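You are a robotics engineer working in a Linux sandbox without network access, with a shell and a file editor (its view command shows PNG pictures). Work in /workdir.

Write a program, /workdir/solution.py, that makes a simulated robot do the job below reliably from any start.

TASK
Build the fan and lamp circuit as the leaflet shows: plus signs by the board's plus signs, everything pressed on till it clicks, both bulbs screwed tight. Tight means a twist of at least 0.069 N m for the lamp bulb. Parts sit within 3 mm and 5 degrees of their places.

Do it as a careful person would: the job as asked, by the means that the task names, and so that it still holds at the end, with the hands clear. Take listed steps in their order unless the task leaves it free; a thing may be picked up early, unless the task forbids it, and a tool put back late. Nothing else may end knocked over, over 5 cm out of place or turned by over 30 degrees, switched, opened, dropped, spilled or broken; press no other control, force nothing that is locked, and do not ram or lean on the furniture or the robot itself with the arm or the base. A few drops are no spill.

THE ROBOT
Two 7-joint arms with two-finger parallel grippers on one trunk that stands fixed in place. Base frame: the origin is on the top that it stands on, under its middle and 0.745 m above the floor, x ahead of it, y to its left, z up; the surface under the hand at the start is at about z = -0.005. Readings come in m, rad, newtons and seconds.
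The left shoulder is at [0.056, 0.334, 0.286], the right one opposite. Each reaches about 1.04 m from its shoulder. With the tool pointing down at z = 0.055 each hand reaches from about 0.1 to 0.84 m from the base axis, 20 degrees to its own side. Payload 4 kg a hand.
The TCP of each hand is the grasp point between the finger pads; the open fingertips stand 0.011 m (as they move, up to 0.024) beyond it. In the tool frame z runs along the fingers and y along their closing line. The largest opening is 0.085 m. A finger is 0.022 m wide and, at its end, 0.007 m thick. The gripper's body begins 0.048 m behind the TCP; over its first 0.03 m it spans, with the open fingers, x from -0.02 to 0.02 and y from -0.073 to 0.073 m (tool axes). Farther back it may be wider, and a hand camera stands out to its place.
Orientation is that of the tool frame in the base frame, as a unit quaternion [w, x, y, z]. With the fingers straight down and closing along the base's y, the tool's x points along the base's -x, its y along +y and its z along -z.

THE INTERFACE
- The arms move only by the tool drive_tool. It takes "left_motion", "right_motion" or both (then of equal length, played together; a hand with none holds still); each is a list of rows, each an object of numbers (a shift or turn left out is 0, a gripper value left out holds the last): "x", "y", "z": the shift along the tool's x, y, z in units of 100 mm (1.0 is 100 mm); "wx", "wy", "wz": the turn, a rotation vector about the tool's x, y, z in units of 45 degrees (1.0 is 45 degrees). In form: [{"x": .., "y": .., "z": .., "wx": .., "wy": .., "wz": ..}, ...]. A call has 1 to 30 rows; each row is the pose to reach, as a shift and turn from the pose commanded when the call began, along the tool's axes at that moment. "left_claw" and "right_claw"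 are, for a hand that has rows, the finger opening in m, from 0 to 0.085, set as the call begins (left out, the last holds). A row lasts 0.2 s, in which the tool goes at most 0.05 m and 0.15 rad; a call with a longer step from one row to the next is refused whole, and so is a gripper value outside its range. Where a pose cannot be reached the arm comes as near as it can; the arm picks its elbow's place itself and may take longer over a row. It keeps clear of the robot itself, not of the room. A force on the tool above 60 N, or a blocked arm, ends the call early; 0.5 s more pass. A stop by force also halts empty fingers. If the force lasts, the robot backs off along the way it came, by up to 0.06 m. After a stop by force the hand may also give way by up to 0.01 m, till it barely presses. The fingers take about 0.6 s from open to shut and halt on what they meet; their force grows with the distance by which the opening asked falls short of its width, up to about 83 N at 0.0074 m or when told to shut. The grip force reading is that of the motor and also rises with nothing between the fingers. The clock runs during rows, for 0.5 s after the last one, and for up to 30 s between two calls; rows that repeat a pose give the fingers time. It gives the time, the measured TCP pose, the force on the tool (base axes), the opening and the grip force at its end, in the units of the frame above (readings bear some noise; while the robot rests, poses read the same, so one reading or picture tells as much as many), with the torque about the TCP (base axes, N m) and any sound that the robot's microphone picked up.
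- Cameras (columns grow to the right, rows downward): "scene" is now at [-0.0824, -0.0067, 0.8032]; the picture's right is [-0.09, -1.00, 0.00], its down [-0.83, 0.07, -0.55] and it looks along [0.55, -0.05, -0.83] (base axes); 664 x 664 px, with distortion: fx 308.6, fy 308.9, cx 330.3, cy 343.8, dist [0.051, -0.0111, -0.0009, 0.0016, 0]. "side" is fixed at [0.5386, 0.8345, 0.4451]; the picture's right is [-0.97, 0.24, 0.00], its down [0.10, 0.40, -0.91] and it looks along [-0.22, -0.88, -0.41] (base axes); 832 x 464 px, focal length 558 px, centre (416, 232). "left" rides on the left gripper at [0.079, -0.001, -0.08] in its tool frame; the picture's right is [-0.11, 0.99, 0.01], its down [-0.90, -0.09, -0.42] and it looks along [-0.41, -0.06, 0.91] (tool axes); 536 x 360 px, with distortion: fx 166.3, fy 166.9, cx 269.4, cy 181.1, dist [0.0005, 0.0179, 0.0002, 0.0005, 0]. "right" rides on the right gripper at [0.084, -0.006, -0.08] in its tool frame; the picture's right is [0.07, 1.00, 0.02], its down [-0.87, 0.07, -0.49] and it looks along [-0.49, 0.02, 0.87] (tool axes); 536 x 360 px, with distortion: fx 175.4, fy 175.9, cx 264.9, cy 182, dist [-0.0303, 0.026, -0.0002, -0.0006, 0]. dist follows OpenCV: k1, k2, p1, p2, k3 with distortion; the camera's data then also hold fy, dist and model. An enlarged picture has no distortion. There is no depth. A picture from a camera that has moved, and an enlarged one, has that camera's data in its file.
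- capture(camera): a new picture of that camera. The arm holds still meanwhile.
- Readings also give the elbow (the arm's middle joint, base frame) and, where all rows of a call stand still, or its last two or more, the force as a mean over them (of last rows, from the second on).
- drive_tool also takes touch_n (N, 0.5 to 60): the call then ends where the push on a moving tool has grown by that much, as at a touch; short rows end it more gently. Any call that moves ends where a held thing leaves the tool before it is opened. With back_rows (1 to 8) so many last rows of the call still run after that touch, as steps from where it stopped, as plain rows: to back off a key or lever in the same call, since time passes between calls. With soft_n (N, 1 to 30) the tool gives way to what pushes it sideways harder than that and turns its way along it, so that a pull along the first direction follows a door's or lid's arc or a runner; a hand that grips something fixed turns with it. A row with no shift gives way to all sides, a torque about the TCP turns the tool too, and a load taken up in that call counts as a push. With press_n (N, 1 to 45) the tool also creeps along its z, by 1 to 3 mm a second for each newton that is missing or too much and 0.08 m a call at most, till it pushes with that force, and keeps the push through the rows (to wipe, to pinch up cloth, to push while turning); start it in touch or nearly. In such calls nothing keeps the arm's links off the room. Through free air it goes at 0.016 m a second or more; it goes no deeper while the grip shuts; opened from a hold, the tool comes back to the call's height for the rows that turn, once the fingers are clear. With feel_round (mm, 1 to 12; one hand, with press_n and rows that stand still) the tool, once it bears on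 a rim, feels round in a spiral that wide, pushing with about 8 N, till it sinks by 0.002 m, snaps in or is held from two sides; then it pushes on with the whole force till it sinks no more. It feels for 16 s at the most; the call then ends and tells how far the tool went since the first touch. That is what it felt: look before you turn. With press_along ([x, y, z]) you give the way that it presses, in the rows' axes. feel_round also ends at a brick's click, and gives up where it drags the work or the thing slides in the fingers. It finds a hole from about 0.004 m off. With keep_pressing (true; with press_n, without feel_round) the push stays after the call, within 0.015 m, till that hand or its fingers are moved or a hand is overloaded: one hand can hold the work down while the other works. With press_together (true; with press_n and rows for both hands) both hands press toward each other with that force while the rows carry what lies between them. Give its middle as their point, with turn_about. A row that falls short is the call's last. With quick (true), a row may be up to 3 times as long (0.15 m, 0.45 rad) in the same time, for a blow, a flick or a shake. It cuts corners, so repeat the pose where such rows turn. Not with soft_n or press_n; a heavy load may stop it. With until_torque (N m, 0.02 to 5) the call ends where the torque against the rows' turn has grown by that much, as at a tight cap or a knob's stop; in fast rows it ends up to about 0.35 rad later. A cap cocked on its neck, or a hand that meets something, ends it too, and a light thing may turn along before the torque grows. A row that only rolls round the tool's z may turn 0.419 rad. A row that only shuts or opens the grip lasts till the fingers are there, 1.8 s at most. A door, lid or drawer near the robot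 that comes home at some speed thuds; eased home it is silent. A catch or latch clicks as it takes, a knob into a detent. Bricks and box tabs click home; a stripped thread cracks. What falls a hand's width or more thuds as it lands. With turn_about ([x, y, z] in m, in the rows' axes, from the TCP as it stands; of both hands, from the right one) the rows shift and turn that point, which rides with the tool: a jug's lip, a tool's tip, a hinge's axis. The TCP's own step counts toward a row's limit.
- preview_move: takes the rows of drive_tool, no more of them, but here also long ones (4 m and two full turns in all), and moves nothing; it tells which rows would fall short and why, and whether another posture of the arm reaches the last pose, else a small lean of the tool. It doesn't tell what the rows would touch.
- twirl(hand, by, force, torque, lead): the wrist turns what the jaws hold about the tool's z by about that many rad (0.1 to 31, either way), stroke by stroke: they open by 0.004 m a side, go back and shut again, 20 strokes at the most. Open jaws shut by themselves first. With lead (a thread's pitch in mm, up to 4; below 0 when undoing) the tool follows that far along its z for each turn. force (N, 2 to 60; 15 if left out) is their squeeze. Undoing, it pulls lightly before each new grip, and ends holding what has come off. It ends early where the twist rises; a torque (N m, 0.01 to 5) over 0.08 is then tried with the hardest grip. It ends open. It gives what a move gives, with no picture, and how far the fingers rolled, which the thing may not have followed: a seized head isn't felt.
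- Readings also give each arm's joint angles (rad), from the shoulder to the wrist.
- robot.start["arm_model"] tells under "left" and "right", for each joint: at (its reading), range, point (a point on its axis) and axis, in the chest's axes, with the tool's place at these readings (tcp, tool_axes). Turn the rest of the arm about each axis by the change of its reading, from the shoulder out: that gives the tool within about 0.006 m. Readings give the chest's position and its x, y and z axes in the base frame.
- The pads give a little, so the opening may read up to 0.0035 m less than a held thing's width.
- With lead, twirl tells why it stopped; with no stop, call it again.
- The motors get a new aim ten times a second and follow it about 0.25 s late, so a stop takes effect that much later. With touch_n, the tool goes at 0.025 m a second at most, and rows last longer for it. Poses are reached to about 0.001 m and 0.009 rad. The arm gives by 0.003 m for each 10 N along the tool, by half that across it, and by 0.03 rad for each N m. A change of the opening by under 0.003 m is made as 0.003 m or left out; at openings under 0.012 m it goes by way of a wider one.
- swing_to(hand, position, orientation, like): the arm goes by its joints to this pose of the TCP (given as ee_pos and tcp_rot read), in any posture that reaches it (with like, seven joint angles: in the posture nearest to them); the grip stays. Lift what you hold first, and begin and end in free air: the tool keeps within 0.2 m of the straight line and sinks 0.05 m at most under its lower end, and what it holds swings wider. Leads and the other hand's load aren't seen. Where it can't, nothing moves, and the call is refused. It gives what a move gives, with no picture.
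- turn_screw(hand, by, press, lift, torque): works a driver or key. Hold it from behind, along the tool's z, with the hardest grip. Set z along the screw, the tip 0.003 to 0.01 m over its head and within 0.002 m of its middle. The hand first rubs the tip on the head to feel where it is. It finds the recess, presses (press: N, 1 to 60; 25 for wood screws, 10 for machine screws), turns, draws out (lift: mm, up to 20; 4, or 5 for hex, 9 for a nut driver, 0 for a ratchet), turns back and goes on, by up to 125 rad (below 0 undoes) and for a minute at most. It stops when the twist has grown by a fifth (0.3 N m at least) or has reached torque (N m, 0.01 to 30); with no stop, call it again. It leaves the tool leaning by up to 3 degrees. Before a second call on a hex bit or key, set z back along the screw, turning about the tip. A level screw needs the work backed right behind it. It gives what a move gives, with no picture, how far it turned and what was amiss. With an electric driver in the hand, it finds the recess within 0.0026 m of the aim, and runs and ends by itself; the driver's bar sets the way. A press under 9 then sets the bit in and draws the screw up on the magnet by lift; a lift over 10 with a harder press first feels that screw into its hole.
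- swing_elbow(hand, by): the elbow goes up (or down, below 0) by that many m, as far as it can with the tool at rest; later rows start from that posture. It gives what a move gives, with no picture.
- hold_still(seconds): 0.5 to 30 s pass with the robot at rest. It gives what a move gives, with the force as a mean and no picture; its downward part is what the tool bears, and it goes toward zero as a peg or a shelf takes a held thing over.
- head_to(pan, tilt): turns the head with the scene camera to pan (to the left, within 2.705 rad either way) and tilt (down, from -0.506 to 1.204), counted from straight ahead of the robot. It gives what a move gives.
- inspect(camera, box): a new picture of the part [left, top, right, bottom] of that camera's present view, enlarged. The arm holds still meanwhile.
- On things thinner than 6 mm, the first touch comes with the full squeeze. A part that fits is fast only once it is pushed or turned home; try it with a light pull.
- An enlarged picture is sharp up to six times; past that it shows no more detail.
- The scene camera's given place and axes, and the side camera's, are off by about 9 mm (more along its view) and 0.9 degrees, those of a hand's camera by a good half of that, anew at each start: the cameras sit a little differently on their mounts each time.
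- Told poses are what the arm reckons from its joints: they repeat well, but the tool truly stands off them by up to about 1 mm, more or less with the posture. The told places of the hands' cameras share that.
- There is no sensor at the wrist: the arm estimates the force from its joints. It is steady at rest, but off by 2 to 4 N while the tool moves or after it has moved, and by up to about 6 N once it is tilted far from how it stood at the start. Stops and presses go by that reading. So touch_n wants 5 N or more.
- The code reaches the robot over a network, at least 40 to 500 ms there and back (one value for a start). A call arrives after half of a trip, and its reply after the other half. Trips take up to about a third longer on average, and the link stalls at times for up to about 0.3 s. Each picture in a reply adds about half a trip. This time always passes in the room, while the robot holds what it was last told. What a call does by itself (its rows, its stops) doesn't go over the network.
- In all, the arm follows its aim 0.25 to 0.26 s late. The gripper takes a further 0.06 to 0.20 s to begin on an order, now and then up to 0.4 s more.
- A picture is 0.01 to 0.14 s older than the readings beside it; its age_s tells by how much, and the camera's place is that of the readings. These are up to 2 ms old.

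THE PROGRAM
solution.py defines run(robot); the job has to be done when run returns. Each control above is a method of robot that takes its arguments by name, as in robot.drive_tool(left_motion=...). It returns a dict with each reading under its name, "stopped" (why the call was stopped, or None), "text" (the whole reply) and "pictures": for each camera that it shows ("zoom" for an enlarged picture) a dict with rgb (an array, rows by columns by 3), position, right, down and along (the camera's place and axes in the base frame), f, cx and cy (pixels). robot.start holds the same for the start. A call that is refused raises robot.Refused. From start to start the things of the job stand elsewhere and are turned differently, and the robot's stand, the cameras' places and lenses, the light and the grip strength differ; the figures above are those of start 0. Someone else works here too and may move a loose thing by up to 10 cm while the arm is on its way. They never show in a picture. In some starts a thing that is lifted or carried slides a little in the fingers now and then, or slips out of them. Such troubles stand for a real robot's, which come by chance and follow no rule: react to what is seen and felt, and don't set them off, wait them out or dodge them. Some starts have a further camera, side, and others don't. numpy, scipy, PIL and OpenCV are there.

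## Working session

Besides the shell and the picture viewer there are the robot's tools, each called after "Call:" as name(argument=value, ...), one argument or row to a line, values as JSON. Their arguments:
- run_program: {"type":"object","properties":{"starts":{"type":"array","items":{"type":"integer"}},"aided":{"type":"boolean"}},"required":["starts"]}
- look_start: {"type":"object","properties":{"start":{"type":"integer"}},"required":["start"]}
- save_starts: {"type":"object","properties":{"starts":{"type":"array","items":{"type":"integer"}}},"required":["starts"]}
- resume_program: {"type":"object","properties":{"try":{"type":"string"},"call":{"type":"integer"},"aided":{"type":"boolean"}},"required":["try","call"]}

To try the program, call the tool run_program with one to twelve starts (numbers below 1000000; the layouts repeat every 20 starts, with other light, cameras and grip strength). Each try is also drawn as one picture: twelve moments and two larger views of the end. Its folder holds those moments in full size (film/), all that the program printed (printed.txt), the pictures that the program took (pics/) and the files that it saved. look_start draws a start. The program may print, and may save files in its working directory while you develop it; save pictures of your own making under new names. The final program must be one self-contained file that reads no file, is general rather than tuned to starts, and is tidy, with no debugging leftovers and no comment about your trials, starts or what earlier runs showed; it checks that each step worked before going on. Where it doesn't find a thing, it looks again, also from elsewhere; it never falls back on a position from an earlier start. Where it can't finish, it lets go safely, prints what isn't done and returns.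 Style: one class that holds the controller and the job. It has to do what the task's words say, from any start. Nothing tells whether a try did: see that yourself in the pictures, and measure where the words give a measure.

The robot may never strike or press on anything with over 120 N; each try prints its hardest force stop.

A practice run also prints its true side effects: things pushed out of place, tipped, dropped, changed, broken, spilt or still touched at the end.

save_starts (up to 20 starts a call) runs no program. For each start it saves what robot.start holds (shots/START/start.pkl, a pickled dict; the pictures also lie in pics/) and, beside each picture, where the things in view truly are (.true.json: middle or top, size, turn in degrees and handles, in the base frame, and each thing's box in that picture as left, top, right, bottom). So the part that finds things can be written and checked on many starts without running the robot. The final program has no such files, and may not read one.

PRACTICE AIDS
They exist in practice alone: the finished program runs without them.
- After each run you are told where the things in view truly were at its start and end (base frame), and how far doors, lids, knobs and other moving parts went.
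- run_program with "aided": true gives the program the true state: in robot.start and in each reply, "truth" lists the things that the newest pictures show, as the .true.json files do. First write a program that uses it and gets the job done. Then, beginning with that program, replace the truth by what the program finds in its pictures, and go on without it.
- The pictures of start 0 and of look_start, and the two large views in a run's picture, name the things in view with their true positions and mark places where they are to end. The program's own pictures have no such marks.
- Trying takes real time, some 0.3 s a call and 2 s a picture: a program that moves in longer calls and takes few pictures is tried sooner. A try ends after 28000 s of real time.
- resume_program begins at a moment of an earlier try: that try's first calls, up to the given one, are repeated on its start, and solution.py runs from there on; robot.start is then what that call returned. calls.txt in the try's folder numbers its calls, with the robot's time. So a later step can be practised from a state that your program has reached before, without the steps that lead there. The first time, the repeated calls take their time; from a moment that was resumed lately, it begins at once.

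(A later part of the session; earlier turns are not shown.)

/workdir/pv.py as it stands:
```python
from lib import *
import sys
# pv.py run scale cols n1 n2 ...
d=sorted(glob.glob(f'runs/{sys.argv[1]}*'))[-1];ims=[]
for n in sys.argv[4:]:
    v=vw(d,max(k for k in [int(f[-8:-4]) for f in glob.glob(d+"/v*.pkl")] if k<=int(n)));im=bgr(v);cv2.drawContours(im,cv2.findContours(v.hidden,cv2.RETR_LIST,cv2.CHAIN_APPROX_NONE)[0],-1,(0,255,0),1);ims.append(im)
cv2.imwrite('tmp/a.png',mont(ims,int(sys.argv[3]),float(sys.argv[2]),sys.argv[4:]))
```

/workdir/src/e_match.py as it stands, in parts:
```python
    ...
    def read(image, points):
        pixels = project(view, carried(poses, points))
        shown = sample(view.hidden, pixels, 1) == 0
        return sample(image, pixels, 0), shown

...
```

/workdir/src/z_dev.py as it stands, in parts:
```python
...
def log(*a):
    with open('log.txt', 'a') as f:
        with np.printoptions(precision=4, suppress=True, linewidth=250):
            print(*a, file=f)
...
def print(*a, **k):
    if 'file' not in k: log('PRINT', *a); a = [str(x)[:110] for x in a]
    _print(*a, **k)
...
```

Call:
run_program(
  starts=[121,122,123,124,125,126,127,128,129,130],
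  aided=true,
)

```text
start 121: the program ran to its end; ended at 1264 s after 638 calls; force stops 0; side effects: none; picture: runs/020_start121/film.png
truly, at the start (base frame, m): bridge block middle [0.452, 0.039, 0.003], turned 178.0 degrees; bridge block middle [0.245, 0.166, 0.003], turned -168.0 degrees; bridge block middle [0.083, -0.246, 0.003], turned 24.0 degrees; fuse block middle [0.423, -0.396, 0.006], turned -92.0 degrees; diode block middle [0.364, 0.077, 0.006], turned 120.0 degrees; resistor block middle [0.185, -0.028, 0.006], turned 16.0 degrees; resistor block middle [0.36, 0.296, 0.006], turned 126.0 degrees; capacitor block middle [0.308, -0.399, 0.006], turned 147.0 degrees; buzzer block middle [0.099, -0.48, 0.008], turned -126.0 degrees; lamp block middle [0.172, -0.432, 0.008], turned 123.0 degrees; lamp block middle [0.337, -0.513, 0.008], turned 65.0 degrees; motor block middle [0.165, -0.356, 0.006], turned 22.0 degrees; lamp bulb middle [0.517, -0.428, 0.005], turned 143.0 degrees; lamp bulb middle [0.508, 0.149, 0.005], turned 95.0 degrees; fan middle [0.128, 0.117, 0.008], turned -88.0 degrees; power pack middle [0.406, 0.182, 0.01], turned -80.0 degrees
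truly, at the end (base frame, m): bridge block middle [0.419, -0.124, 0.018], turned 88.0 degrees; bridge block middle [0.259, -0.177, 0.018], turned 88.0 degrees; bridge block middle [0.415, -0.238, 0.018], turned 88.0 degrees; fuse block middle [0.421, -0.061, 0.021], turned -93.0 degrees; diode block middle [0.262, -0.056, 0.021], turned -91.0 degrees; resistor block middle [0.31, -0.091, 0.021], turned -92.0 degrees; resistor block middle [0.309, -0.147, 0.021], turned -93.0 degrees; capacitor block middle [0.305, -0.264, 0.026], turned -92.0 degrees; buzzer block middle [0.366, -0.265, 0.023], turned -91.0 degrees; lamp block middle [0.371, -0.093, 0.023], turned -92.0 degrees; lamp block middle [0.369, -0.149, 0.023], turned 89.0 degrees; motor block middle [0.337, -0.208, 0.036], turned 89.0 degrees; lamp bulb middle [0.371, -0.093, 0.042], turned -40.0 degrees; lamp bulb middle [0.369, -0.149, 0.042], turned -72.0 degrees; fan middle [0.332, -0.211, 0.066], turned -151.0 degrees; power pack middle [0.343, -0.023, 0.025], turned -92.0 degrees
bridge: the arm can't swing that way; trying again
bridge: the arm can't swing that way; trying again
The circuit is built.

start 122: the program ran to its end; ended at 1384 s after 643 calls; force stops 0; side effects: none; picture: runs/020_start122/film.png
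truly, at the start (base frame, m): bridge block middle [0.361, 0.348, 0.005], turned 53.0 degrees; bridge block middle [0.409, -0.483, 0.005], turned 59.0 degrees; bridge block middle [0.517, 0.245, 0.005], turned 67.0 degrees; fuse block middle [0.097, -0.083, 0.007], turned 42.0 degrees; diode block middle [0.136, 0.25, 0.008], turned -15.0 degrees; resistor block middle [0.436, -0.333, 0.008], turned -167.0 degrees; resistor block middle [0.177, 0.06, 0.008], turned 61.0 degrees; capacitor block middle [0.331, -0.373, 0.008], turned 145.0 degrees; buzzer block middle [0.323, -0.29, 0.01], turned -84.0 degrees; lamp block middle [0.649, -0.293, 0.009], turned -97.0 degrees; lamp block middle [0.211, 0.157, 0.009], turned 32.0 degrees; motor block middle [0.004, 0.222, 0.008], turned -36.0 degrees; lamp bulb middle [0.485, -0.223, 0.007], turned 114.0 degrees; lamp bulb middle [0.35, 0.281, 0.007], turned -96.0 degrees; fan middle [0.161, -0.166, 0.009], turned -9.0 degrees; power pack middle [0.342, 0.203, 0.012], turned -124.0 degrees
truly, at the end (base frame, m): bridge block middle [0.275, -0.074, 0.02], turned 92.0 degrees; bridge block middle [0.44, -0.124, 0.02], turned 93.0 degrees; bridge block middle [0.434, -0.008, 0.02], turned 93.0 degrees; fuse block middle [0.431, 0.057, 0.023], turned 92.0 degrees; diode block middle [0.269, 0.049, 0.023], turned -87.0 degrees; resistor block middle [0.324, -0.04, 0.023], turned -87.0 degrees; resistor block middle [0.321, 0.017, 0.023], turned 92.0 degrees; capacitor block middle [0.329, -0.159, 0.028], turned 93.0 degrees; buzzer block middle [0.391, -0.156, 0.025], turned -87.0 degrees; lamp block middle [0.383, 0.02, 0.025], turned 93.0 degrees; lamp block middle [0.385, -0.037, 0.025], turned 93.0 degrees; motor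 block middle [0.358, -0.1, 0.039], turned -87.0 degrees; lamp bulb middle [0.383, 0.02, 0.045], turned 11.0 degrees; lamp bulb middle [0.385, -0.037, 0.044], turned 12.0 degrees; fan middle [0.363, -0.1, 0.068], turned 3.0 degrees; power pack middle [0.349, 0.089, 0.027], turned -87.0 degrees
The circuit is built.

start 123: the program ran to its end; ended at 1236 s after 568 calls; force stops 0; side effects: none; picture: runs/020_start123/film.png
truly, at the start (base frame, m): bridge block middle [0.434, 0.376, 0.007], turned -74.0 degrees; bridge block middle [0.256, -0.143, 0.007], turned 66.0 degrees; bridge block middle [0.175, 0.138, 0.007], turned 103.0 degrees; fuse block middle [0.214, -0.285, 0.009], turned 48.0 degrees; diode block middle [0.16, 0.02, 0.01], turned 161.0 degrees; resistor block middle [0.492, 0.291, 0.01], turned -45.0 degrees; resistor block middle [0.552, -0.269, 0.01], turned 116.0 degrees; capacitor block middle [0.094, -0.239, 0.01], turned 107.0 degrees; buzzer block middle [0.336, -0.236, 0.012], turned 17.0 degrees; lamp block middle [0.425, 0.279, 0.011], turned 17.0 degrees; lamp block middle [0.289, 0.381, 0.011], turned -67.0 degrees; motor block middle [0.576, 0.384, 0.01], turned 108.0 degrees; lamp bulb middle [0.581, -0.316, 0.009], turned -109.0 degrees; lamp bulb middle [0.299, 0.282, 0.009], turned -144.0 degrees; fan middle [0.434, -0.243, 0.011], turned 15.0 degrees; power pack middle [0.367, -0.153, 0.014], turned 40.0 degrees
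truly, at the end (base frame, m): bridge block middle [0.307, 0.048, 0.02], turned -96.0 degrees; bridge block middle [0.444, -0.017, 0.02], turned 84.0 degrees; bridge block middle [0.455, 0.085, 0.02], turned 84.0 degrees; fuse block middle [0.46, 0.142, 0.023], turned 84.0 degrees; diode block middle [0.318, 0.156, 0.023], turned -96.0 degrees; resistor block middle [0.359, 0.122, 0.023], turned -96.0 degrees; resistor block middle [0.354, 0.072, 0.023], turned -96.0 degrees; capacitor block middle [0.343, -0.033, 0.028], turned 84.0 degrees; buzzer block middle [0.398, -0.038, 0.025], turned 84.0 degrees; lamp block middle [0.413, 0.117, 0.025], turned 84.0 degrees; lamp block middle [0.408, 0.066, 0.025], turned -96.0 degrees; motor block middle [0.376, 0.014, 0.037], turned 84.0 degrees; lamp bulb middle [0.413, 0.117, 0.042], turned 8.0 degrees; lamp bulb middle [0.408, 0.066, 0.042], turned 7.0 degrees; fan middle [0.379, 0.018, 0.063], turned 54.0 degrees; power pack middle [0.392, 0.181, 0.027], turned -96.0 degrees
red bulb: the other arm is in the way; trying again
The circuit is built.

start 124: the program ran to its end; ended at 355 s after 229 calls; force stops 0; side effects: none; picture: runs/020_start124/film.png
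truly, at the start (base frame, m): bridge block middle [0.361, -0.346, -0.002], turned -22.0 degrees; bridge block middle [0.322, -0.473, -0.002], turned 98.0 degrees; bridge block middle [0.101, 0.027, -0.002], turned -153.0 degrees; fuse block middle [0.25, 0.217, 0.001], turned 98.0 degrees; diode block middle [0.445, -0.287, 0.001], turned 101.0 degrees; resistor block middle [0.249, 0.129, 0.001], turned -74.0 degrees; resistor block middle [0.292, 0.283, 0.001], turned 105.0 degrees; capacitor block middle [0.612, -0.316, 0.001], turned -37.0 degrees; buzzer block middle [0.155, -0.146, 0.003], turned -140.0 degrees; lamp block middle [0.142, -0.244, 0.003], turned -76.0 degrees; lamp block middle [0.398, 0.099, 0.003], turned -153.0 degrees; motor block middle [0.613, -0.411, 0.001], turned -47.0 degrees; lamp bulb middle [0.519, -0.412, 0.0], turned -115.0 degrees; lamp bulb middle [0.37, 0.199, 0.001], turned -162.0 degrees; fan middle [0.184, -0.486, 0.003], turned 113.0 degrees; power pack middle [0.151, -0.02, 0.005], turned 9.0 degrees
truly, at the end (base frame, m): bridge block middle [0.423, -0.085, 0.013], turned 96.0 degrees; bridge block middle [0.436, -0.193, 0.013], turned 96.0 degrees; bridge block middle [0.278, -0.156, 0.013], turned -84.0 degrees; fuse block middle [0.25, 0.217, 0.001], turned 98.0 degrees; diode block middle [0.265, -0.041, 0.016], turned -84.0 degrees; resistor block middle [0.249, 0.129, 0.001], turned -74.0 degrees; resistor block middle [0.292, 0.283, 0.001], turned 105.0 degrees; capacitor block middle [0.612, -0.316, 0.001], turned -37.0 degrees; buzzer block middle [0.155, -0.146, 0.003], turned -140.0 degrees; lamp block middle [0.142, -0.244, 0.003], turned -76.0 degrees; lamp block middle [0.398, 0.099, 0.003], turned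 -153.0 degrees; motor block middle [0.613, -0.411, 0.001], turned -47.0 degrees; lamp bulb middle [0.519, -0.412, 0.0], turned -115.0 degrees; lamp bulb middle [0.37, 0.199, 0.001], turned -162.0 degrees; fan middle [0.184, -0.486, 0.003], turned 113.0 degrees; power pack middle [0.151, -0.02, 0.005], turned 9.0 degrees
fuse: there is no way to grip it; trying again
fuse: there is no way to grip it; trying again
fuse: there is no way to grip it; trying again
fuse: there is no way to grip it; trying again
fuse: there is no way to grip it; trying again
fuse: there is no way to grip it; trying again
fuse: there is no way to grip it; trying again
fuse: there is no way to grip it; trying again
fuse: there is no way to grip it; trying again
fuse: there is no way to grip it; trying again
fuse: there is no way to grip it; trying again
fuse: there is no way to grip it; trying again
fuse: there is no way to grip it; trying again
fuse: there is no way to grip it; trying again
Stopped, fuse: there is no way to grip it. Not fitted: fuse, resistor, resistor, buzzer, capacitor, red lamp,

start 125: the program ran to its end; ended at 672 s after 420 calls; force stops 0; side effects: none; picture: runs/020_start125/film.png
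truly, at the start (base frame, m): bridge block middle [0.174, -0.133, 0.005], turned 87.0 degrees; bridge block middle [0.226, 0.035, 0.005], turned -91.0 degrees; bridge block middle [0.461, 0.21, 0.005], turned -144.0 degrees; fuse block middle [0.203, -0.392, 0.007], turned 44.0 degrees; diode block middle [0.286, 0.169, 0.008], turned 148.0 degrees; resistor block middle [0.163, -0.045, 0.008], turned -71.0 degrees; resistor block middle [0.163, -0.322, 0.008], turned -56.0 degrees; capacitor block middle [0.214, -0.221, 0.008], turned -167.0 degrees; buzzer block middle [0.361, -0.43, 0.01], turned -143.0 degrees; lamp block middle [0.309, 0.072, 0.009], turned 146.0 degrees; lamp block middle [0.428, -0.579, 0.009], turned 11.0 degrees; motor block middle [0.505, -0.215, 0.008], turned 101.0 degrees; lamp bulb middle [0.292, -0.37, 0.007], turned -43.0 degrees; lamp bulb middle [0.434, 0.095, 0.007], turned -122.0 degrees; fan middle [0.313, -0.538, 0.009], turned 176.0 degrees; power pack middle [0.538, 0.012, 0.012], turned -24.0 degrees
truly, at the end (base frame, m): bridge block middle [0.445, -0.147, 0.019], turned 89.0 degrees; bridge block middle [0.444, -0.257, 0.019], turned -91.0 degrees; bridge block middle [0.291, -0.201, 0.019], turned 90.0 degrees; fuse block middle [0.446, -0.086, 0.022], turned 89.0 degrees; diode block middle [0.292, -0.084, 0.022], turned -90.0 degrees; resistor block middle [0.339, -0.117, 0.022], turned -91.0 degrees; resistor block middle [0.339, -0.171, 0.022], turned -90.0 degrees; capacitor block middle [0.337, -0.284, 0.027], turned 89.0 degrees; buzzer block middle [0.396, -0.285, 0.024], turned -91.0 degrees; lamp block middle [0.398, -0.118, 0.024], turned 89.0 degrees; lamp block middle [0.397, -0.172, 0.024], turned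 89.0 degrees; motor block middle [0.505, -0.215, 0.008], turned 101.0 degrees; lamp bulb middle [0.292, -0.37, 0.007], turned -43.0 degrees; lamp bulb middle [0.434, 0.095, 0.007], turned -122.0 degrees; fan middle [0.313, -0.538, 0.009], turned 176.0 degrees; power pack middle [0.538, 0.012, 0.012], turned -24.0 degrees
capacitor: stopped in row 4 (left hand): the held thing left the tool; the commanded pose is now the measured 
motor: there is no way to grip it; trying again
motor: there is no way to grip it; trying again
motor: there is no way to grip it; trying again
motor: there is no way to grip it; trying again
motor: there is no way to grip it; trying again
motor: there is no way to grip it; trying again
motor: there is no way to grip it; trying again
motor: there is no way to grip it; trying again
motor: there is no way to grip it; trying again
motor: there is no way to grip it; trying again
motor: there is no way to grip it; trying again
motor: there is no way to grip it; trying again
motor: there is no way to grip it; trying again
motor: there is no way to grip it; trying again
Stopped, motor: there is no way to grip it. Not fitted: motor, red bulb, green bulb, fan, power pack.

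start 126: the program ran to its end; ended at 407 s after 254 calls; force stops 0; side effects: none; picture: runs/020_start126/film.png
truly, at the start (base frame, m): bridge block middle [0.346, -0.311, 0.0], turned 119.0 degrees; bridge block middle [0.259, -0.271, 0.0], turned 133.0 degrees; bridge block middle [0.282, -0.372, 0.0], turned -29.0 degrees; fuse block middle [0.511, -0.428, 0.002], turned 113.0 degrees; diode block middle [0.181, 0.261, 0.003], turned 91.0 degrees; resistor block middle [-0.011, 0.231, 0.003], turned -164.0 degrees; resistor block middle [0.445, 0.325, 0.003], turned -122.0 degrees; capacitor block middle [0.326, 0.29, 0.003], turned 108.0 degrees; buzzer block middle [-0.051, -0.226, 0.005], turned -86.0 degrees; lamp block middle [0.082, -0.201, 0.004], turned 170.0 degrees; lamp block middle [0.451, 0.442, 0.004], turned -3.0 degrees; motor block middle [0.538, 0.302, 0.003], turned 122.0 degrees; lamp bulb middle [0.379, -0.2, 0.002], turned 160.0 degrees; lamp bulb middle [0.341, 0.363, 0.002], turned -139.0 degrees; fan middle [0.069, -0.117, 0.004], turned -98.0 degrees; power pack middle [0.343, 0.198, 0.007], turned 54.0 degrees
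truly, at the end (base frame, m): bridge block middle [0.366, -0.084, 0.014], turned 84.0 degrees; bridge block middle [0.377, 0.024, 0.014], turned 85.0 degrees; bridge block middle [0.482, -0.321, 0.003], turned 60.0 degrees; fuse block middle [0.511, -0.428, 0.002], turned 113.0 degrees; diode block middle [0.181, 0.261, 0.003], turned 91.0 degrees; resistor block middle [-0.011, 0.231, 0.003], turned -164.0 degrees; resistor block middle [0.445, 0.325, 0.003], turned -122.0 degrees; capacitor block middle [0.326, 0.29, 0.003], turned 108.0 degrees; buzzer block middle [-0.051, -0.226, 0.005], turned -86.0 degrees; lamp block middle [0.082, -0.201, 0.004], turned 170.0 degrees; lamp block middle [0.451, 0.442, 0.004], turned -3.0 degrees; motor block middle [0.538, 0.302, 0.003], turned 122.0 degrees; lamp bulb middle [0.379, -0.2, 0.002], turned 160.0 degrees; lamp bulb middle [0.341, 0.363, 0.002], turned -139.0 degrees; fan middle [0.069, -0.117, 0.004], turned -98.0 degrees; power pack middle [0.343, 0.198, 0.007], turned 54.0 degrees
bridge: stopped (right hand): the held thing left the tool; the commanded pose is now the measured one; trying
Stopped, bridge: stopped (right hand): the held thing left the tool; the commanded pose is now the measured on

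start 127: the program ran to its end; ended at 381 s after 199 calls; force stops 0; side effects: cb link2 is still touched; picture: runs/020_start127/film.png
truly, at the start (base frame, m): bridge block middle [0.124, 0.215, 0.004], turned 83.0 degrees; bridge block middle [0.249, 0.124, 0.004], turned -105.0 degrees; bridge block middle [0.442, 0.232, 0.004], turned 108.0 degrees; fuse block middle [0.357, 0.282, 0.006], turned -78.0 degrees; diode block middle [0.36, -0.295, 0.007], turned -58.0 degrees; resistor block middle [0.221, 0.223, 0.007], turned -20.0 degrees; resistor block middle [0.22, -0.065, 0.007], turned -83.0 degrees; capacitor block middle [0.113, -0.075, 0.007], turned 113.0 degrees; buzzer block middle [0.239, 0.315, 0.009], turned 139.0 degrees; lamp block middle [0.283, -0.247, 0.008], turned -61.0 degrees; lamp block middle [0.469, -0.235, 0.008], turned -144.0 degrees; motor block middle [0.473, 0.431, 0.007], turned -163.0 degrees; lamp bulb middle [0.266, -0.15, 0.006], turned -61.0 degrees; lamp bulb middle [0.53, 0.319, 0.006], turned 69.0 degrees; fan middle [0.457, -0.334, 0.008], turned 44.0 degrees; power pack middle [0.148, -0.303, 0.011], turned 29.0 degrees
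truly, at the end (base frame, m): bridge block middle [0.124, 0.215, 0.004], turned 83.0 degrees; bridge block middle [0.254, -0.382, 0.397], turned 75.0 degrees; bridge block middle [0.443, 0.043, 0.017], turned 92.0 degrees; fuse block middle [0.357, 0.282, 0.006], turned -78.0 degrees; diode block middle [0.36, -0.295, 0.007], turned -58.0 degrees; resistor block middle [0.221, 0.223, 0.007], turned -20.0 degrees; resistor block middle [0.22, -0.065, 0.007], turned -83.0 degrees; capacitor block middle [0.113, -0.075, 0.007], turned 113.0 degrees; buzzer block middle [0.239, 0.315, 0.009], turned 139.0 degrees; lamp block middle [0.283, -0.247, 0.008], turned -61.0 degrees; lamp block middle [0.469, -0.235, 0.008], turned -144.0 degrees; motor block middle [0.473, 0.431, 0.007], turned -163.0 degrees; lamp bulb middle [0.266, -0.15, 0.006], turned -61.0 degrees; lamp bulb middle [0.53, 0.319, 0.006], turned 69.0 degrees; fan middle [0.457, -0.334, 0.008], turned 44.0 degrees; power pack middle [0.148, -0.303, 0.011], turned 29.0 degrees
bridge: it doesn't click; trying again
bridge: there is no clear path; trying again
bridge: there is no clear path; trying again
bridge: there is no clear path; trying again
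bridge: there is no clear path; trying again
bridge: there is no clear path; trying again
bridge: there is no clear path; trying again
bridge: there is no clear path; trying again
bridge: there is no clear path; trying again
bridge: there is no clear path; trying again
bridge: there is no clear path; trying again
bridge: there is no clear path; trying again
bridge: there is no clear path; trying again
bridge: there is no clear path; trying again
Stopped, bridge: there is no clear path. Not fitted: bridge, bridge, diode, fuse, resistor, resistor, buzzer, 
While clearing the hands: there is no clear path
While clearing the hands: there is no clear path

start 128: the program ran to its end; ended at 1325 s after 599 calls; force stops 0; side effects: none; picture: runs/020_start128/film.png
truly, at the start (base frame, m): bridge block middle [0.257, 0.227, 0.005], turned 179.0 degrees; bridge block middle [0.199, -0.26, 0.005], turned 98.0 degrees; bridge block middle [0.108, 0.097, 0.005], turned -178.0 degrees; fuse block middle [0.14, -0.234, 0.008], turned -56.0 degrees; diode block middle [0.398, -0.342, 0.008], turned 85.0 degrees; resistor block middle [0.417, -0.289, 0.008], turned 65.0 degrees; resistor block middle [0.352, 0.327, 0.008], turned -71.0 degrees; capacitor block middle [0.172, -0.17, 0.009], turned 45.0 degrees; buzzer block middle [0.558, 0.318, 0.011], turned 146.0 degrees; lamp block middle [0.381, -0.438, 0.01], turned -69.0 degrees; lamp block middle [0.176, 0.251, 0.01], turned -33.0 degrees; motor block middle [0.283, -0.366, 0.009], turned 180.0 degrees; lamp bulb middle [0.482, -0.352, 0.007], turned -83.0 degrees; lamp bulb middle [0.426, 0.336, 0.007], turned 107.0 degrees; fan middle [0.388, 0.214, 0.01], turned -87.0 degrees; power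 pack middle [0.492, 0.253, 0.013], turned 89.0 degrees
truly, at the end (base frame, m): bridge block middle [0.465, 0.008, 0.02], turned 84.0 degrees; bridge block middle [0.453, -0.109, 0.02], turned 84.0 degrees; bridge block middle [0.296, -0.034, 0.02], turned 84.0 degrees; fuse block middle [0.472, 0.074, 0.024], turned 84.0 degrees; diode block middle [0.309, 0.091, 0.024], turned -96.0 degrees; resistor block middle [0.35, -0.007, 0.024], turned 84.0 degrees; resistor block middle [0.356, 0.051, 0.024], turned -96.0 degrees; capacitor block middle [0.337, -0.127, 0.029], turned 84.0 degrees; buzzer block middle [0.399, -0.134, 0.026], turned 84.0 degrees; lamp block middle [0.418, 0.045, 0.026], turned 83.0 degrees; lamp block middle [0.412, -0.013, 0.026], turned -96.0 degrees; motor block middle [0.374, -0.072, 0.04], turned 84.0 degrees; lamp bulb middle [0.418, 0.045, 0.046], turned -23.0 degrees; lamp bulb middle [0.412, -0.013, 0.046], turned -21.0 degrees; fan middle [0.371, -0.077, 0.07], turned -126.0 degrees; power pack middle [0.394, 0.119, 0.028], turned -96.0 degrees
The circuit is built.

start 129: the program ran to its end; ended at 1393 s after 601 calls; force stops 0; side effects: none; picture: runs/020_start129/film.png
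truly, at the start (base frame, m): bridge block middle [0.151, -0.154, 0.0], turned 109.0 degrees; bridge block middle [0.174, 0.166, 0.0], turned 91.0 degrees; bridge block middle [0.069, 0.112, 0.0], turned -51.0 degrees; fuse block middle [0.109, -0.211, 0.003], turned -69.0 degrees; diode block middle [0.297, -0.403, 0.003], turned -67.0 degrees; resistor block middle [0.352, 0.229, 0.003], turned -143.0 degrees; resistor block middle [0.222, 0.083, 0.003], turned 69.0 degrees; capacitor block middle [0.489, 0.36, 0.003], turned -23.0 degrees; buzzer block middle [0.133, 0.012, 0.005], turned -150.0 degrees; lamp block middle [0.439, 0.243, 0.005], turned 140.0 degrees; lamp block middle [0.288, -0.336, 0.005], turned -6.0 degrees; motor block middle [0.431, -0.283, 0.003], turned 122.0 degrees; lamp bulb middle [0.487, -0.419, 0.002], turned 134.0 degrees; lamp bulb middle [0.338, 0.332, 0.002], turned 57.0 degrees; fan middle [0.319, -0.266, 0.005], turned 152.0 degrees; power pack middle [0.599, -0.334, 0.007], turned -16.0 degrees
truly, at the end (base frame, m): bridge block middle [0.434, -0.037, 0.014], turned 96.0 degrees; bridge block middle [0.444, -0.139, 0.014], turned 96.0 degrees; bridge block middle [0.297, -0.104, 0.014], turned -84.0 degrees; fuse block middle [0.427, 0.02, 0.016], turned 96.0 degrees; diode block middle [0.285, 0.005, 0.017], turned -84.0 degrees; resistor block middle [0.337, -0.071, 0.017], turned -84.0 degrees; resistor block middle [0.332, -0.021, 0.017], turned 96.0 degrees; capacitor block middle [0.349, -0.176, 0.021], turned 96.0 degrees; buzzer block middle [0.403, -0.17, 0.019], turned 97.0 degrees; lamp block middle [0.386, -0.015, 0.018], turned 96.0 degrees; lamp block middle [0.392, -0.065, 0.018], turned -84.0 degrees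; motor block middle [0.371, -0.123, 0.031], turned 97.0 degrees; lamp bulb middle [0.386, -0.015, 0.036], turned -10.0 degrees; lamp bulb middle [0.392, -0.065, 0.036], turned -159.0 degrees; fan middle [0.365, -0.123, 0.057], turned -173.0 degrees; power pack middle [0.353, 0.044, 0.02], turned -84.0 degrees
The circuit is built.

start 130: the program ran to its end; ended at 596 s after 433 calls; force stops 0; side effects: none; picture: runs/020_start130/film.png
truly, at the start (base frame, m): bridge block middle [0.544, 0.297, 0.004], turned 179.0 degrees; bridge block middle [0.352, -0.292, 0.004], turned 44.0 degrees; bridge block middle [0.442, -0.338, 0.004], turned 106.0 degrees; fuse block middle [0.198, 0.214, 0.006], turned 180.0 degrees; diode block middle [0.438, -0.444, 0.007], turned 1.0 degrees; resistor block middle [0.223, -0.072, 0.007], turned -84.0 degrees; resistor block middle [0.467, -0.515, 0.007], turned -65.0 degrees; capacitor block middle [0.294, -0.277, 0.007], turned -72.0 degrees; buzzer block middle [0.277, -0.398, 0.009], turned -108.0 degrees; lamp block middle [0.378, 0.202, 0.008], turned 126.0 degrees; lamp block middle [0.167, 0.163, 0.008], turned -59.0 degrees; motor block middle [0.251, 0.163, 0.007], turned -52.0 degrees; lamp bulb middle [0.509, -0.333, 0.006], turned 143.0 degrees; lamp bulb middle [0.436, 0.302, 0.006], turned 162.0 degrees; fan middle [0.527, -0.27, 0.008], turned 14.0 degrees; power pack middle [0.322, 0.305, 0.011], turned 3.0 degrees
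truly, at the end (base frame, m): bridge block middle [0.303, -0.119, 0.018], turned 95.0 degrees; bridge block middle [0.463, -0.161, 0.018], turned 95.0 degrees; bridge block middle [0.454, -0.05, 0.018], turned 95.0 degrees; fuse block middle [0.449, 0.013, 0.021], turned 95.0 degrees; diode block middle [0.293, 0.0, 0.021], turned -85.0 degrees; resistor block middle [0.344, -0.029, 0.021], turned -85.0 degrees; resistor block middle [0.348, -0.084, 0.021], turned -85.0 degrees; capacitor block middle [0.294, -0.277, 0.007], turned -72.0 degrees; buzzer block middle [0.417, -0.194, 0.023], turned -86.0 degrees; lamp block middle [0.378, 0.202, 0.008], turned 126.0 degrees; lamp block middle [0.167, 0.163, 0.008], turned -59.0 degrees; motor block middle [0.251, 0.163, 0.007], turned -52.0 degrees; lamp bulb middle [0.509, -0.333, 0.006], turned 143.0 degrees; lamp bulb middle [0.436, 0.302, 0.006], turned 162.0 degrees; fan middle [0.527, -0.27, 0.008], turned 14.0 degrees; power pack middle [0.322, 0.305, 0.011], turned 3.0 degrees
Stopped, capacitor: it can't be found and gripped. Not fitted: capacitor, red lamp, green lamp, motor, red bul
```

```bash
cd /workdir; grep -h "^real" runs/020*/log.txt; ./lg 020_start127 200 | grep -v PRINT | tail -32; grep -n "" runs/020_start127/log.txt | grep -A12 "#19[01] " | cut -c1-220 | head -16
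```

```text
real 1102.1675584316254 966.8022103309631 clock 1262.8
real 1175.4185461997986 1024.0044705867767 clock 1382.3
real 1057.0016922950745 936.1236526966095 clock 1233.9
real 360.0922374725342 257.79581332206726 clock 354.6
real 630.1410999298096 500.0432267189026 clock 671.9
real 389.992107629776 290.8837776184082 clock 406.1
real 392.91516304016113 275.7865946292877 clock 379.6
real 1094.545312166214 962.8352696895599 clock 1322.6
real 1169.6812703609467 1051.1581482887268 clock 1390.6
real 578.054456949234 438.12148451805115 clock 595.1
survey [] cpu 33
SAVED 134 cpu 33
PLAN bridge right lean 0 play 16 at [0.444 0.232] -> right lean 0 play 16 at [0.443 0.042] w 20.7 True
 review False
 measure off 0.9 col 0.85 out 0.81 shown 1.00
 measure off 0.3 col 0.82 out 0.76 shown 1.00
 held [-2.   0.   1.4] [ 0.  -1.1 -0. ] col 0.91 out 0.72 shown 0.94 TRUE [-0.7 -0.   0.4] tilt 0/0
 held [-2.7  0.   2.6] [-0.  -2.2 -0. ] col 0.93 out 0.57 shown 0.95 TRUE [-0.2  0.2  0. ] tilt 0/0
 slid 0.6
  #148 t=240.9 drive R press_n=38 feel_round=4 n=5 p=[0.4427,0.0419,0.0376] F=[1.4,0.5,2.2] w=0.0207 g=43.7 STOP sank | went since the first touch: [-0.0002, 0.0001, -0.0066] / heard: snap
 SEAT [ 0.1 -0.  -0.2] {'snap', 'heard'}
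 SITS col 0.85 out 0.77 shown 1.00 [0.2 0.2 0. ] 0.3
SAVED 152 cpu 33
PLAN bridge right lean 30 play 16 at [0.251 0.125] -> right lean 30 play 16 at [ 0.446 -0.062] w 45.4 True
#155 swing_to right REFUSED it found no way there; nothing moved [-1.449, -0.709, -0.796, 1.492, 0.456, 1.44, -2.559] [-2.603 -1.247  0.266  1.632  0.068  1.433 -1.295]
#156 swing_to right REFUSED it found no way there; nothing moved [-1.529, -0.803, -0.532, 1.553, 0.703, 1.705, -2.428] [-2.603 -1.247  0.266  1.632  0.068  1.433 -1.295]
 review False
 measure off 2.0 col 0.93 out 0.77 shown 1.00
 measure off 0.5 col 0.90 out 0.77 shown 1.00
 held [-0.9 -0.   0.4] [-0.  -1.7  0. ] col 0.93 out 0.78 shown 0.97 TRUE [-0.7  0.3  0.1] tilt 0/0
 held [-1.1 -0.   0.6] [-0.  -2.2  0. ] col 0.92 out 0.74 shown 0.96 TRUE [-0.5 -0.3  0.2] tilt 0/0
 slid 0.1
 SEAT [ 0.2 -0.3  6.6] set()
 held [-1.3 -0.   1. ] [-0.  -1.6  0. ] col 0.93 out 0.73 shown 0.97 TRUE [-1.  -0.1  0.3] tilt 0/0
 slid 0.1
  #180 t=316.2 drive R press_n=45 feel_round=6 n=5 p=[0.4329,-0.0621,0.0382] F=[-0.7,0.2,-0.5] w=0.0459 g=41.9 STOP sank | went since the first touch: [-0.003, -0.0002, -0.0071]
 SEAT [-2.4 -0.2  0.5] set()
END bridge [ 0.4  0.6 -1.1] -0.10000000000000142 0
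real 392.91516304016113 275.7865946292877 clock 379.6
230:  #190 t=377.2 swing R dq=0.007 p=[0.2529,-0.3816,0.4199] F=[2.0,-1.7,0.7] w=0.0459 g=42.6
231:  #191 t=379.6 swing L dq=0.061 p=[0.4261,0.0193,0.2675] F=[0.6,1.4,-0.1] w=0.0851 g=0.0
232:  #192 picture left f=200.5
233:  #193 picture left f=368.9
234:  #194 picture left f=403.0
235:  #195 picture left f=385.5
236:  #196 picture left f=409.9
237:  #197 picture left f=200.5
238:END bridge [ 0.4  0.6 -1.1] -0.10000000000000142 0
239:real 392.91516304016113 275.7865946292877 clock 379.6
```

```bash
cd /workdir && cat > held.py <<'E'
import re,glob,sys,numpy as np
for d in sorted(glob.glob(f'runs/{sys.argv[1]}_*')):
    plan=None;H=[]
    def flush():
        if len(H)>=2:
            f=lambda l:[np.array(x.split(),float) for x in re.findall(r'\[([^\]]*)\]',l)]
            a,b=f(H[0]),f(H[1])
            if len(a)<3 or len(b)<3: return
            dt=b[2]-a[2];dm=b[0]-a[0]
            if np.abs(dt).max()>1.5 or np.abs(b[2][:2]).max()>1.6 and 'fan' not in plan or np.abs(dm).max()>2.5:
                print(d[-3:],re.sub(r'play \d+ at \[[^]]*\] ','',plan[5:]),'true0',a[2],'dtrue',dt.round(1),'dmeas',dm.round(1),(b[1]-a[1]).round(0),H[0].split('tilt')[1],H[1].split('tilt')[1])
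    n=0
    for l in open(d+'/log.txt').read().split('\n'):
        if l.startswith('PLAN'): flush();plan=l;H=[];n+=1
        if l.startswith(' held'):H.append(l)
    flush();print(d,n,'plans')
E
python held.py 020
```

```text
121 diode right lean 0 -> right lean 0 w 22.6 True true0 [-0.4  0.4  0.1] dtrue [ 0.6 -0.5 -0.2] dmeas [-2.8  0.   2.2] [-0. -2.  0.]  0/0  0/0
121 capacitor right lean -35 -> right lean 55 w 49.5 False true0 [-0.2 -0.3  0.1] dtrue [ 0.1  0.5 -0.3] dmeas [-3.2  0.   5.1] [0. 2. 0.]  90/90  0/0
121 red bulb right lean -43 -> right lean 55 w 22.9 False true0 [0.3 0.4 0.1] dtrue [-0.2  0.2  0.4] dmeas [ 2.9  0.  -2.4] [0. 0. 0.]  99/98  2/0
121 red bulb right lean 0 -> right lean 0 w 22.9 True true0 [ 1.   0.1 -0.1] dtrue [-0.6  0.5  0.1] dmeas [-1.8  0.   4.1] [ 0.  0. -0.]  0/0  0/0
121 green bulb right lean -38 -> right lean 60 w 22.9 False true0 [-0.9  0.2  1.1] dtrue [ 1.  -0.2  0. ] dmeas [-0.2  0.   3. ] [0. 0. 0.]  99/98  1/0
121 green bulb left lean 0 -> left lean 0 w 22.9 True true0 [ 0.3  0.8 -0.1] dtrue [-1.  -0.6  0.5] dmeas [-4.4  0.   6.9] [0. 0. 0.]  0/0  0/0
121 power pack left lean 0 -> left lean 0 w 35.4 True true0 [ 0.6 -0.7  0.4] dtrue [-0.2 -0.2 -0.5] dmeas [-2.8  0.   2.2] [ 0. -2.  0.]  0/0  0/0
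runs/020_start121 26 plans
122 bridge left lean 0 -> left lean 0 w 23.1 True true0 [-0.  -0.5 -0.2] dtrue [0.9 0.2 0.1] dmeas [-6.2  0.   7.1] [ 0. -7.  0.]  0/0  0/0
122 red bulb right lean -48 -> right lean 50 w 23.4 False true0 [ 0.3  0.  -0.4] dtrue [ 0.2  0.4 -0.4] dmeas [-3.3  0.   3.9] [0. 0. 0.]  97/98  2/0
122 red bulb right lean 0 -> right lean 0 w 23.4 True true0 [ 1.5 -0.3 -0.4] dtrue [ 0.4  0.  -3.5] dmeas [ 3.1 -0.  -6.5] [0. 0. 0.]  0/0  1/0
122 green bulb right lean 8 -> right lean 8 w 23.4 False true0 [-0.3  0.2 -0.1] dtrue [ 0.  -0.4  0.3] dmeas [-7.4  0.   5.1] [0. 0. 0.]  99/98  99/98
122 green bulb left lean 0 -> left lean 0 w 23.4 True true0 [ 1.4  0.3 -0.4] dtrue [ 0.  -0.1 -0.3] dmeas [-3.5  0.   2.7] [0. 0. 0.]  0/0  0/0
122 fan left lean 0 -> left lean 0 w 16.0 True true0 [0.6 0.2 0.8] dtrue [0.6 0.3 0.1] dmeas [-3.4 -0.   4.1] [ 0. -2.  0.]  0/0  0/0
runs/020_start122 25 plans
123 motor left lean -35 -> left lean 55 w 44.7 False true0 [ 0.2  0.4 -1.3] dtrue [ 0.2 -0.3  0.5] dmeas [ 3.2  0.  -3.4] [0. 2. 0.]  90/90  0/0
123 green bulb left lean -43 -> left lean 55 w 20.7 False true0 [-0.8  0.3  0.1] dtrue [ 0.3 -0.7 -0.3] dmeas [-2.8  0.   3.4] [0. 0. 0.]  99/98  1/0
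123 green bulb left lean 0 -> left lean 0 w 20.7 True true0 [-0.4 -0.1 -0.3] dtrue [0.4 0.2 0. ] dmeas [-2.6  0.   4.2] [-0.  0.  0.]  0/0  0/0
runs/020_start123 22 plans
runs/020_start124 18 plans
125 diode left lean -10 -> left lean -10 w 21.8 True true0 [-1.8 -0.3  0.6] dtrue [2.  0.4 0. ] dmeas [ 1.6  0.  -1. ] [0. 1. 0.]  0/0  0/0
125 fuse left lean -20 -> left lean -20 w 21.8 True true0 [-0.1  0.1  1.1] dtrue [ 1.5 -0.3  2.3] dmeas [3.2 0.  0.9] [0. 2. 0.]  0/0  1/0
runs/020_start125 27 plans
126 bridge left lean 40 -> left lean -50 w 47.4 False true0 [ 0.8 -0.4  3.8] dtrue [0.2 0.8 0. ] dmeas [-3.   0.   3.2] [ 0. -0.  0.]  180/90  90/0
runs/020_start126 15 plans
runs/020_start127 2 plans
128 green lamp right lean 20 -> right lean 20 w 23.4 True true0 [-1.9 -0.1 -0.6] dtrue [ 0.6 -0.7 -0.7] dmeas [-4.9  0.   3.2] [ 0. -8.  0.]  0/0  0/0
128 red bulb right lean 0 -> right lean 0 w 23.7 True true0 [-0.7  0.6 -0.5] dtrue [0.4 0.7 0.2] dmeas [-4.2 -0.   4.9] [-0. -0.  0.]  0/0  0/0
128 green bulb right lean 48 -> right lean -50 w 23.7 False true0 [-0.4 -0.8 -0.8] dtrue [1.8 1.3 0.2] dmeas [ 3.6  0.  -6.8] [0. 0. 0.]  99/98  1/0
128 green bulb left lean 0 -> left lean 0 w 23.7 True true0 [ 0.1  0.3 -0.5] dtrue [-0.2 -0.5  0.8] dmeas [-4.6  0.   4.7] [0. 0. 0.]  0/0  0/0
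runs/020_start128 23 plans
129 bridge right lean 0 -> right lean 0 w 20.5 True true0 [ 0.3  0.7 -0.1] dtrue [-1.   0.1 -0.5] dmeas [-5.4  0.   5.7] [ 0. -4.  0.]  0/0  0/0
129 buzzer right lean 0 -> right lean 0 w 20.5 True true0 [-0.2 -0.8 -0.1] dtrue [ 0.4  0.7 -0.7] dmeas [-4.6  0.   4.7] [-0. -1.  0.]  0/0  0/0
129 motor right lean 0 -> right lean 0 w 20.5 True true0 [-0.6  0.1 -0.8] dtrue [-0.4  0.8  1.5] dmeas [-2.9  0.   8.3] [0. 5. 0.]  0/0  0/0
129 red bulb right lean -7 -> right lean -7 w 20.7 False true0 [ 0.1  0.6 -1.2] dtrue [ 0.5 -1.   0.1] dmeas [-2.5  0.   4.2] [0. 0. 0.]  97/98  97/98
129 red bulb right lean 0 -> right lean 0 w 20.7 True true0 [ 0.2  0.3 -1.1] dtrue [ 0.  -0.1  0.5] dmeas [-4.4 -0.   7.8] [-0.  0.  0.]  0/0  0/0
129 green bulb left lean -38 -> left lean 60 w 20.7 False true0 [ 0.4 -0.1 -0.6] dtrue [-1.   0.5 -0.6] dmeas [-2.7  0.   3.6] [0. 0. 0.]  99/98  2/0
129 fan left lean 0 -> left lean 0 w 14.1 True true0 [ 7.7 -3.7 -0.7] dtrue [ 0.2 -0.6  1.4] dmeas [-5.2  0.   4.4] [ 0. -8.  0.]  0/0  0/0
runs/020_start129 23 plans
130 bridge right lean 0 -> right lean 0 w 22.3 True true0 [ 0.5  0.3 -0.2] dtrue [-0.2 -0.2  0. ] dmeas [ 6.5  0.  -6. ] [0. 5. 0.]  0/0  0/0
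runs/020_start130 24 plans
```

```bash
cd /workdir && grep -E "#(16[5-9]|17[0-9]|18[0-9]) " runs/020_start127/log.txt | cut -c1-200; python pv.py 020_start127 0.9 2 170 177; sed -n 78,90p src/b_board.py
```

```text
  #165 picture right f=444.3
  #166 t=272.8 drive R touch_n=10 d=[-9.5,0.3,17.0] n=1 p=[0.2389,0.1271,0.0242] F=[1.4,1.8,0.4] w=0.0622 g=0.1
  #167 t=274.5 drive R claw=0.0 d=[0.0,0.0,0.0] n=1 p=[0.239,0.1269,0.024] F=[1.4,1.7,0.6] w=0.0459 g=42.6
  #168 picture right f=948.3
  #169 t=276.5 drive R d=[56.3,0.1,-97.4] n=6 p=[0.2389,0.1261,0.1371] F=[0.6,1.9,-1.5] w=0.0459 g=42.7
  #170 t=279.3 swing R dq=0.012 p=[0.4353,-0.0627,0.148] F=[1.2,0.9,-0.1] w=0.0459 g=42.2
  #171 picture right f=961.0
  #172 t=280.8 drive R d=[-41.0,-0.0,70.7] n=3 p=[0.4349,-0.0614,0.0659] F=[1.9,0.8,-0.6] w=0.0459 g=42.7
  #173 t=281.8 drive R d=[-8.5,0.0,14.7] n=2 p=[0.4349,-0.062,0.0492] F=[0.8,1.7,0.2] w=0.0459 g=42.4
  #174 t=299.2 drive R press_n=38 feel_round=4 d=[0.0,0.0,0.0] n=5 p=[0.4355,-0.0622,0.0443] F=[-8.3,5.0,9.2] w=0.0459 g=41.9 | the right tool went since the first touch: [-0.0001, -0.0003, -0.0009]
  #175 t=300.8 drive R d=[46.0,-0.3,-80.0] n=5 p=[0.4392,-0.0667,0.133] F=[1.3,0.7,-1.5] w=0.0459 g=42.2
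  #176 t=301.8 swing R dq=0.024 p=[0.4358,-0.0614,0.1484] F=[0.4,1.7,-0.4] w=0.0459 g=42.1
  #177 picture right f=961.0
  #178 t=303.3 drive R d=[-41.0,-0.0,70.7] n=3 p=[0.4348,-0.0614,0.0661] F=[0.8,-0.5,-0.9] w=0.0459 g=42.6
  #179 t=304.3 drive R d=[-8.5,0.0,14.7] n=2 p=[0.4352,-0.062,0.0485] F=[1.7,1.2,0.2] w=0.0459 g=42.4
  #180 t=316.2 drive R press_n=45 feel_round=6 d=[0.0,0.0,0.0] n=5 p=[0.4329,-0.0621,0.0382] F=[-0.7,0.2,-0.5] w=0.0459 g=41.9 STOP stopped in row 5 (right hand): it sank and bears again, or is held f
  #181 t=318.6 drive R press_n=45 d=[0.0,0.0,0.0] n=9 p=[0.4328,-0.062,0.0377] F=[-13.4,-9.5,41.1] w=0.0459 g=43.0
  #182 t=320.2 drive R d=[58.7,0.1,-79.5] n=5 p=[0.4357,-0.0621,0.1177] F=[1.2,0.5,-0.4] w=0.0459 g=42.6
  #183 t=321.0 drive R d=[11.0,-0.0,-15.3] n=1 p=[0.4361,-0.0621,0.1365] F=[0.8,0.7,-1.3] w=0.0459 g=42.5
  #184 t=359.4 swing L dq=0.102 p=[0.3102,0.1983,0.3701] F=[0.5,0.7,0.5] w=0.0851 g=0.0
  #185 t=363.9 swing R dq=0.007 p=[0.3345,0.0328,0.147] F=[1.0,0.1,-0.6] w=0.0459 g=43.2
  #186 t=365.9 swing R dq=0.02 p=[0.2801,0.018,0.2066] F=[-0.1,1.3,-0.8] w=0.0459 g=42.3
  #187 t=367.9 swing R dq=0.051 p=[0.1866,-0.1113,0.139] F=[0.9,1.3,-0.1] w=0.0459 g=42.4
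  #188 t=371.1 swing R dq=0.015 p=[0.0393,-0.1169,0.2082] F=[1.1,0.1,0.3] w=0.0459 g=42.4
  #189 t=373.8 swing R dq=0.022 p=[-0.1216,-0.3191,0.4243] F=[2.0,0.2,-1.0] w=0.0459 g=42.1
    return at + inner * (after - before) / np.maximum(4 * top - 2 * (before + after), 1e-9), top * inner


# ---------------------------------------------------------------- the board
# Millimetres of a kit at scale 1, as in the leaflet's view from above: x right, y away.

BOARD_HALF = np.array([149.0, 102.5])
BOARD_THICKNESS = 14.3
BOARD_LUGS = (171, 11, 3.5)  # half sizes of a box round the two lugs that hold it to the table
BOARD_LEVEL = 10 * MM  # about where its face is when the robot stands on the same top
STUD_SPACING, STUD_HEIGHT = 32.0, 7.0
POWER, RED, GREEN, MOTOR, BUZZER, RAIL, PAIR = -111.5, -45.5, 8.5, 66.5, 120.5, 76.0, 29.0
SLOTS = {
```

View /workdir/tmp/a.png

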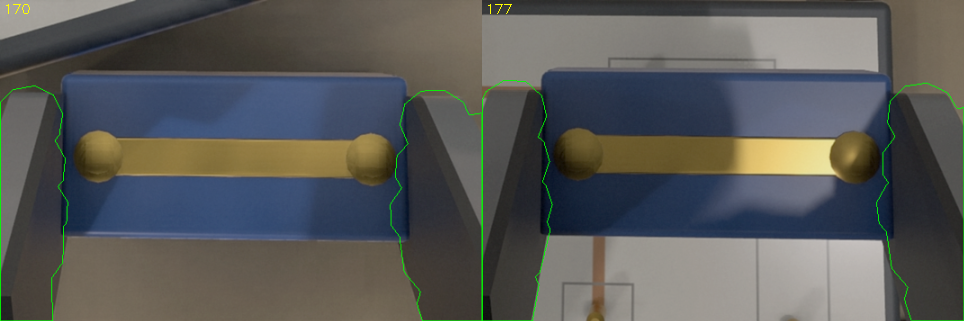

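```bash
cd /workdir && ./lg 020_start126 170 | grep -vE "^ (held|slid|review False)" | tail -62 | sed 's/ play 16//g; s/ shown 1.00//'
```

```text
survey [] cpu 34
SAVED 130 cpu 34
PLAN bridge left lean 0 at [ 0.259 -0.271] -> left lean 0 at [0.377 0.023] w 21.6 True
 measure off 0.2 col 0.86 out 0.75
 measure off 0.0 col 0.84 out 0.73
  #147 t=250.3 drive L press_n=38 feel_round=4 n=5 p=[0.3768,0.0237,0.0332] F=[-0.7,1.2,0.7] w=0.0216 g=44.2 STOP sank | went since the first touch: [-0.0001, 0.0001, -0.
 SEAT [-0.1  0.4 -0.1] {'snap', 'heard'}
 SITS col 0.88 out 0.71 [0. 0. 0.] 0.0
SAVED 151 cpu 35
PLAN bridge left lean 0 at [ 0.347 -0.311] -> left lean 0 at [ 0.366 -0.085] w 21.6 True
 measure off 0.3 col 0.85 out 0.73
 measure off 0.0 col 0.76 out 0.72
  #168 t=283.9 drive L press_n=38 feel_round=4 n=5 p=[0.3658,-0.084,0.0332] F=[1.2,0.8,-1.2] w=0.0216 g=44.9 STOP sank | went since the first touch: [-0.0006, 0.0001, -0.
 SEAT [-0.2  0.7 -0.1] {'snap', 'heard'}
 SITS col 0.88 out 0.72 [0.  0.4 0. ] 0.4
SAVED 172 cpu 36
PLAN bridge right lean 10 at [ 0.282 -0.373] -> right lean 10 at [ 0.221 -0.016] w 21.6 True
 measure off 0.6 col 0.90 out 0.79
 measure off 0.0 col 0.90 out 0.79
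  #183 t=305.9 swing R dq=0.487 p=[0.2788,-0.3058,0.1483] F=[-0.3,0.4,-1.8] w=0.0 g=36.2 STOP stopped (right hand): the held thing left the tool | heard: thud
PRINT bridge: stopped (right hand): the held thing left the tool; the commanded pose is now the measured one; trying again
 review True ('bridge', array([ 0.307, -0.304,  0.002]))
PLAN bridge left lean 40 at [ 0.313 -0.31 ] -> left lean -50 at [ 0.48 -0.32] w 47.4 False
 measure off 0.2 col 0.88 out 0.44
 measure off 0.7 col 0.85 out 0.42
  #208 t=346.0 drive L touch_n=7 d=[12.3,0.0,10.3] n=6 p=[0.4675,-0.3128,0.0227] F=[1.7,0.8,1.3] w=0.0477 g=44.5 STOP touch
PLAN bridge right lean 0 at [ 0.48 -0.32] -> right lean 0 at [ 0.221 -0.016] w 21.6 True
 measure off inf col 0.26 out 0.14
PLAN bridge right lean 0 at [ 0.48 -0.32] -> right lean 0 at [ 0.221 -0.016] w 21.6 True
 measure off inf col 0.25 out 0.16
PLAN bridge right lean 0 at [ 0.48 -0.32] -> right lean 0 at [ 0.221 -0.016] w 21.6 True
 measure off inf col 0.25 out 0.16
PLAN bridge right lean 0 at [ 0.48 -0.32] -> right lean 0 at [ 0.221 -0.016] w 21.6 True
 measure off inf col 0.25 out 0.17
PLAN bridge right lean 0 at [ 0.48 -0.32] -> right lean 0 at [ 0.221 -0.016] w 21.6 True
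 measure off inf col 0.21 out 0.20
PLAN bridge right lean 0 at [ 0.48 -0.32] -> right lean 0 at [ 0.221 -0.016] w 21.6 True
 measure off inf col 0.25 out 0.16
PLAN bridge right lean 0 at [ 0.48 -0.32] -> right lean 0 at [ 0.221 -0.016] w 21.6 True
 measure off inf col 0.25 out 0.16
PLAN bridge right lean 0 at [ 0.48 -0.32] -> right lean 0 at [ 0.221 -0.016] w 21.6 True
 measure off inf col 0.25 out 0.15
PLAN bridge right lean 0 at [ 0.48 -0.32] -> right lean 0 at [ 0.221 -0.016] w 21.6 True
 measure off inf col 0.24 out 0.16
PLAN bridge right lean 0 at [ 0.48 -0.32] -> right lean 0 at [ 0.221 -0.016] w 21.6 True
 measure off inf col 0.25 out 0.17
PLAN bridge right lean 0 at [ 0.48 -0.32] -> right lean 0 at [ 0.221 -0.016] w 21.6 True
 measure off inf col 0.24 out 0.17
PRINT Stopped, bridge: stopped (right hand): the held thing left the tool; the commanded pose is now the measured one. Not fitted: bridge, diode, fuse, resistor, resistor
END bridge [ 0.2  1.  -0. ] 0.7000000000000028 0
END bridge [ 0.   0.9 -0. ] -0.29999999999999716 0
real 389.992107629776 290.8837776184082 clock 406.1
```

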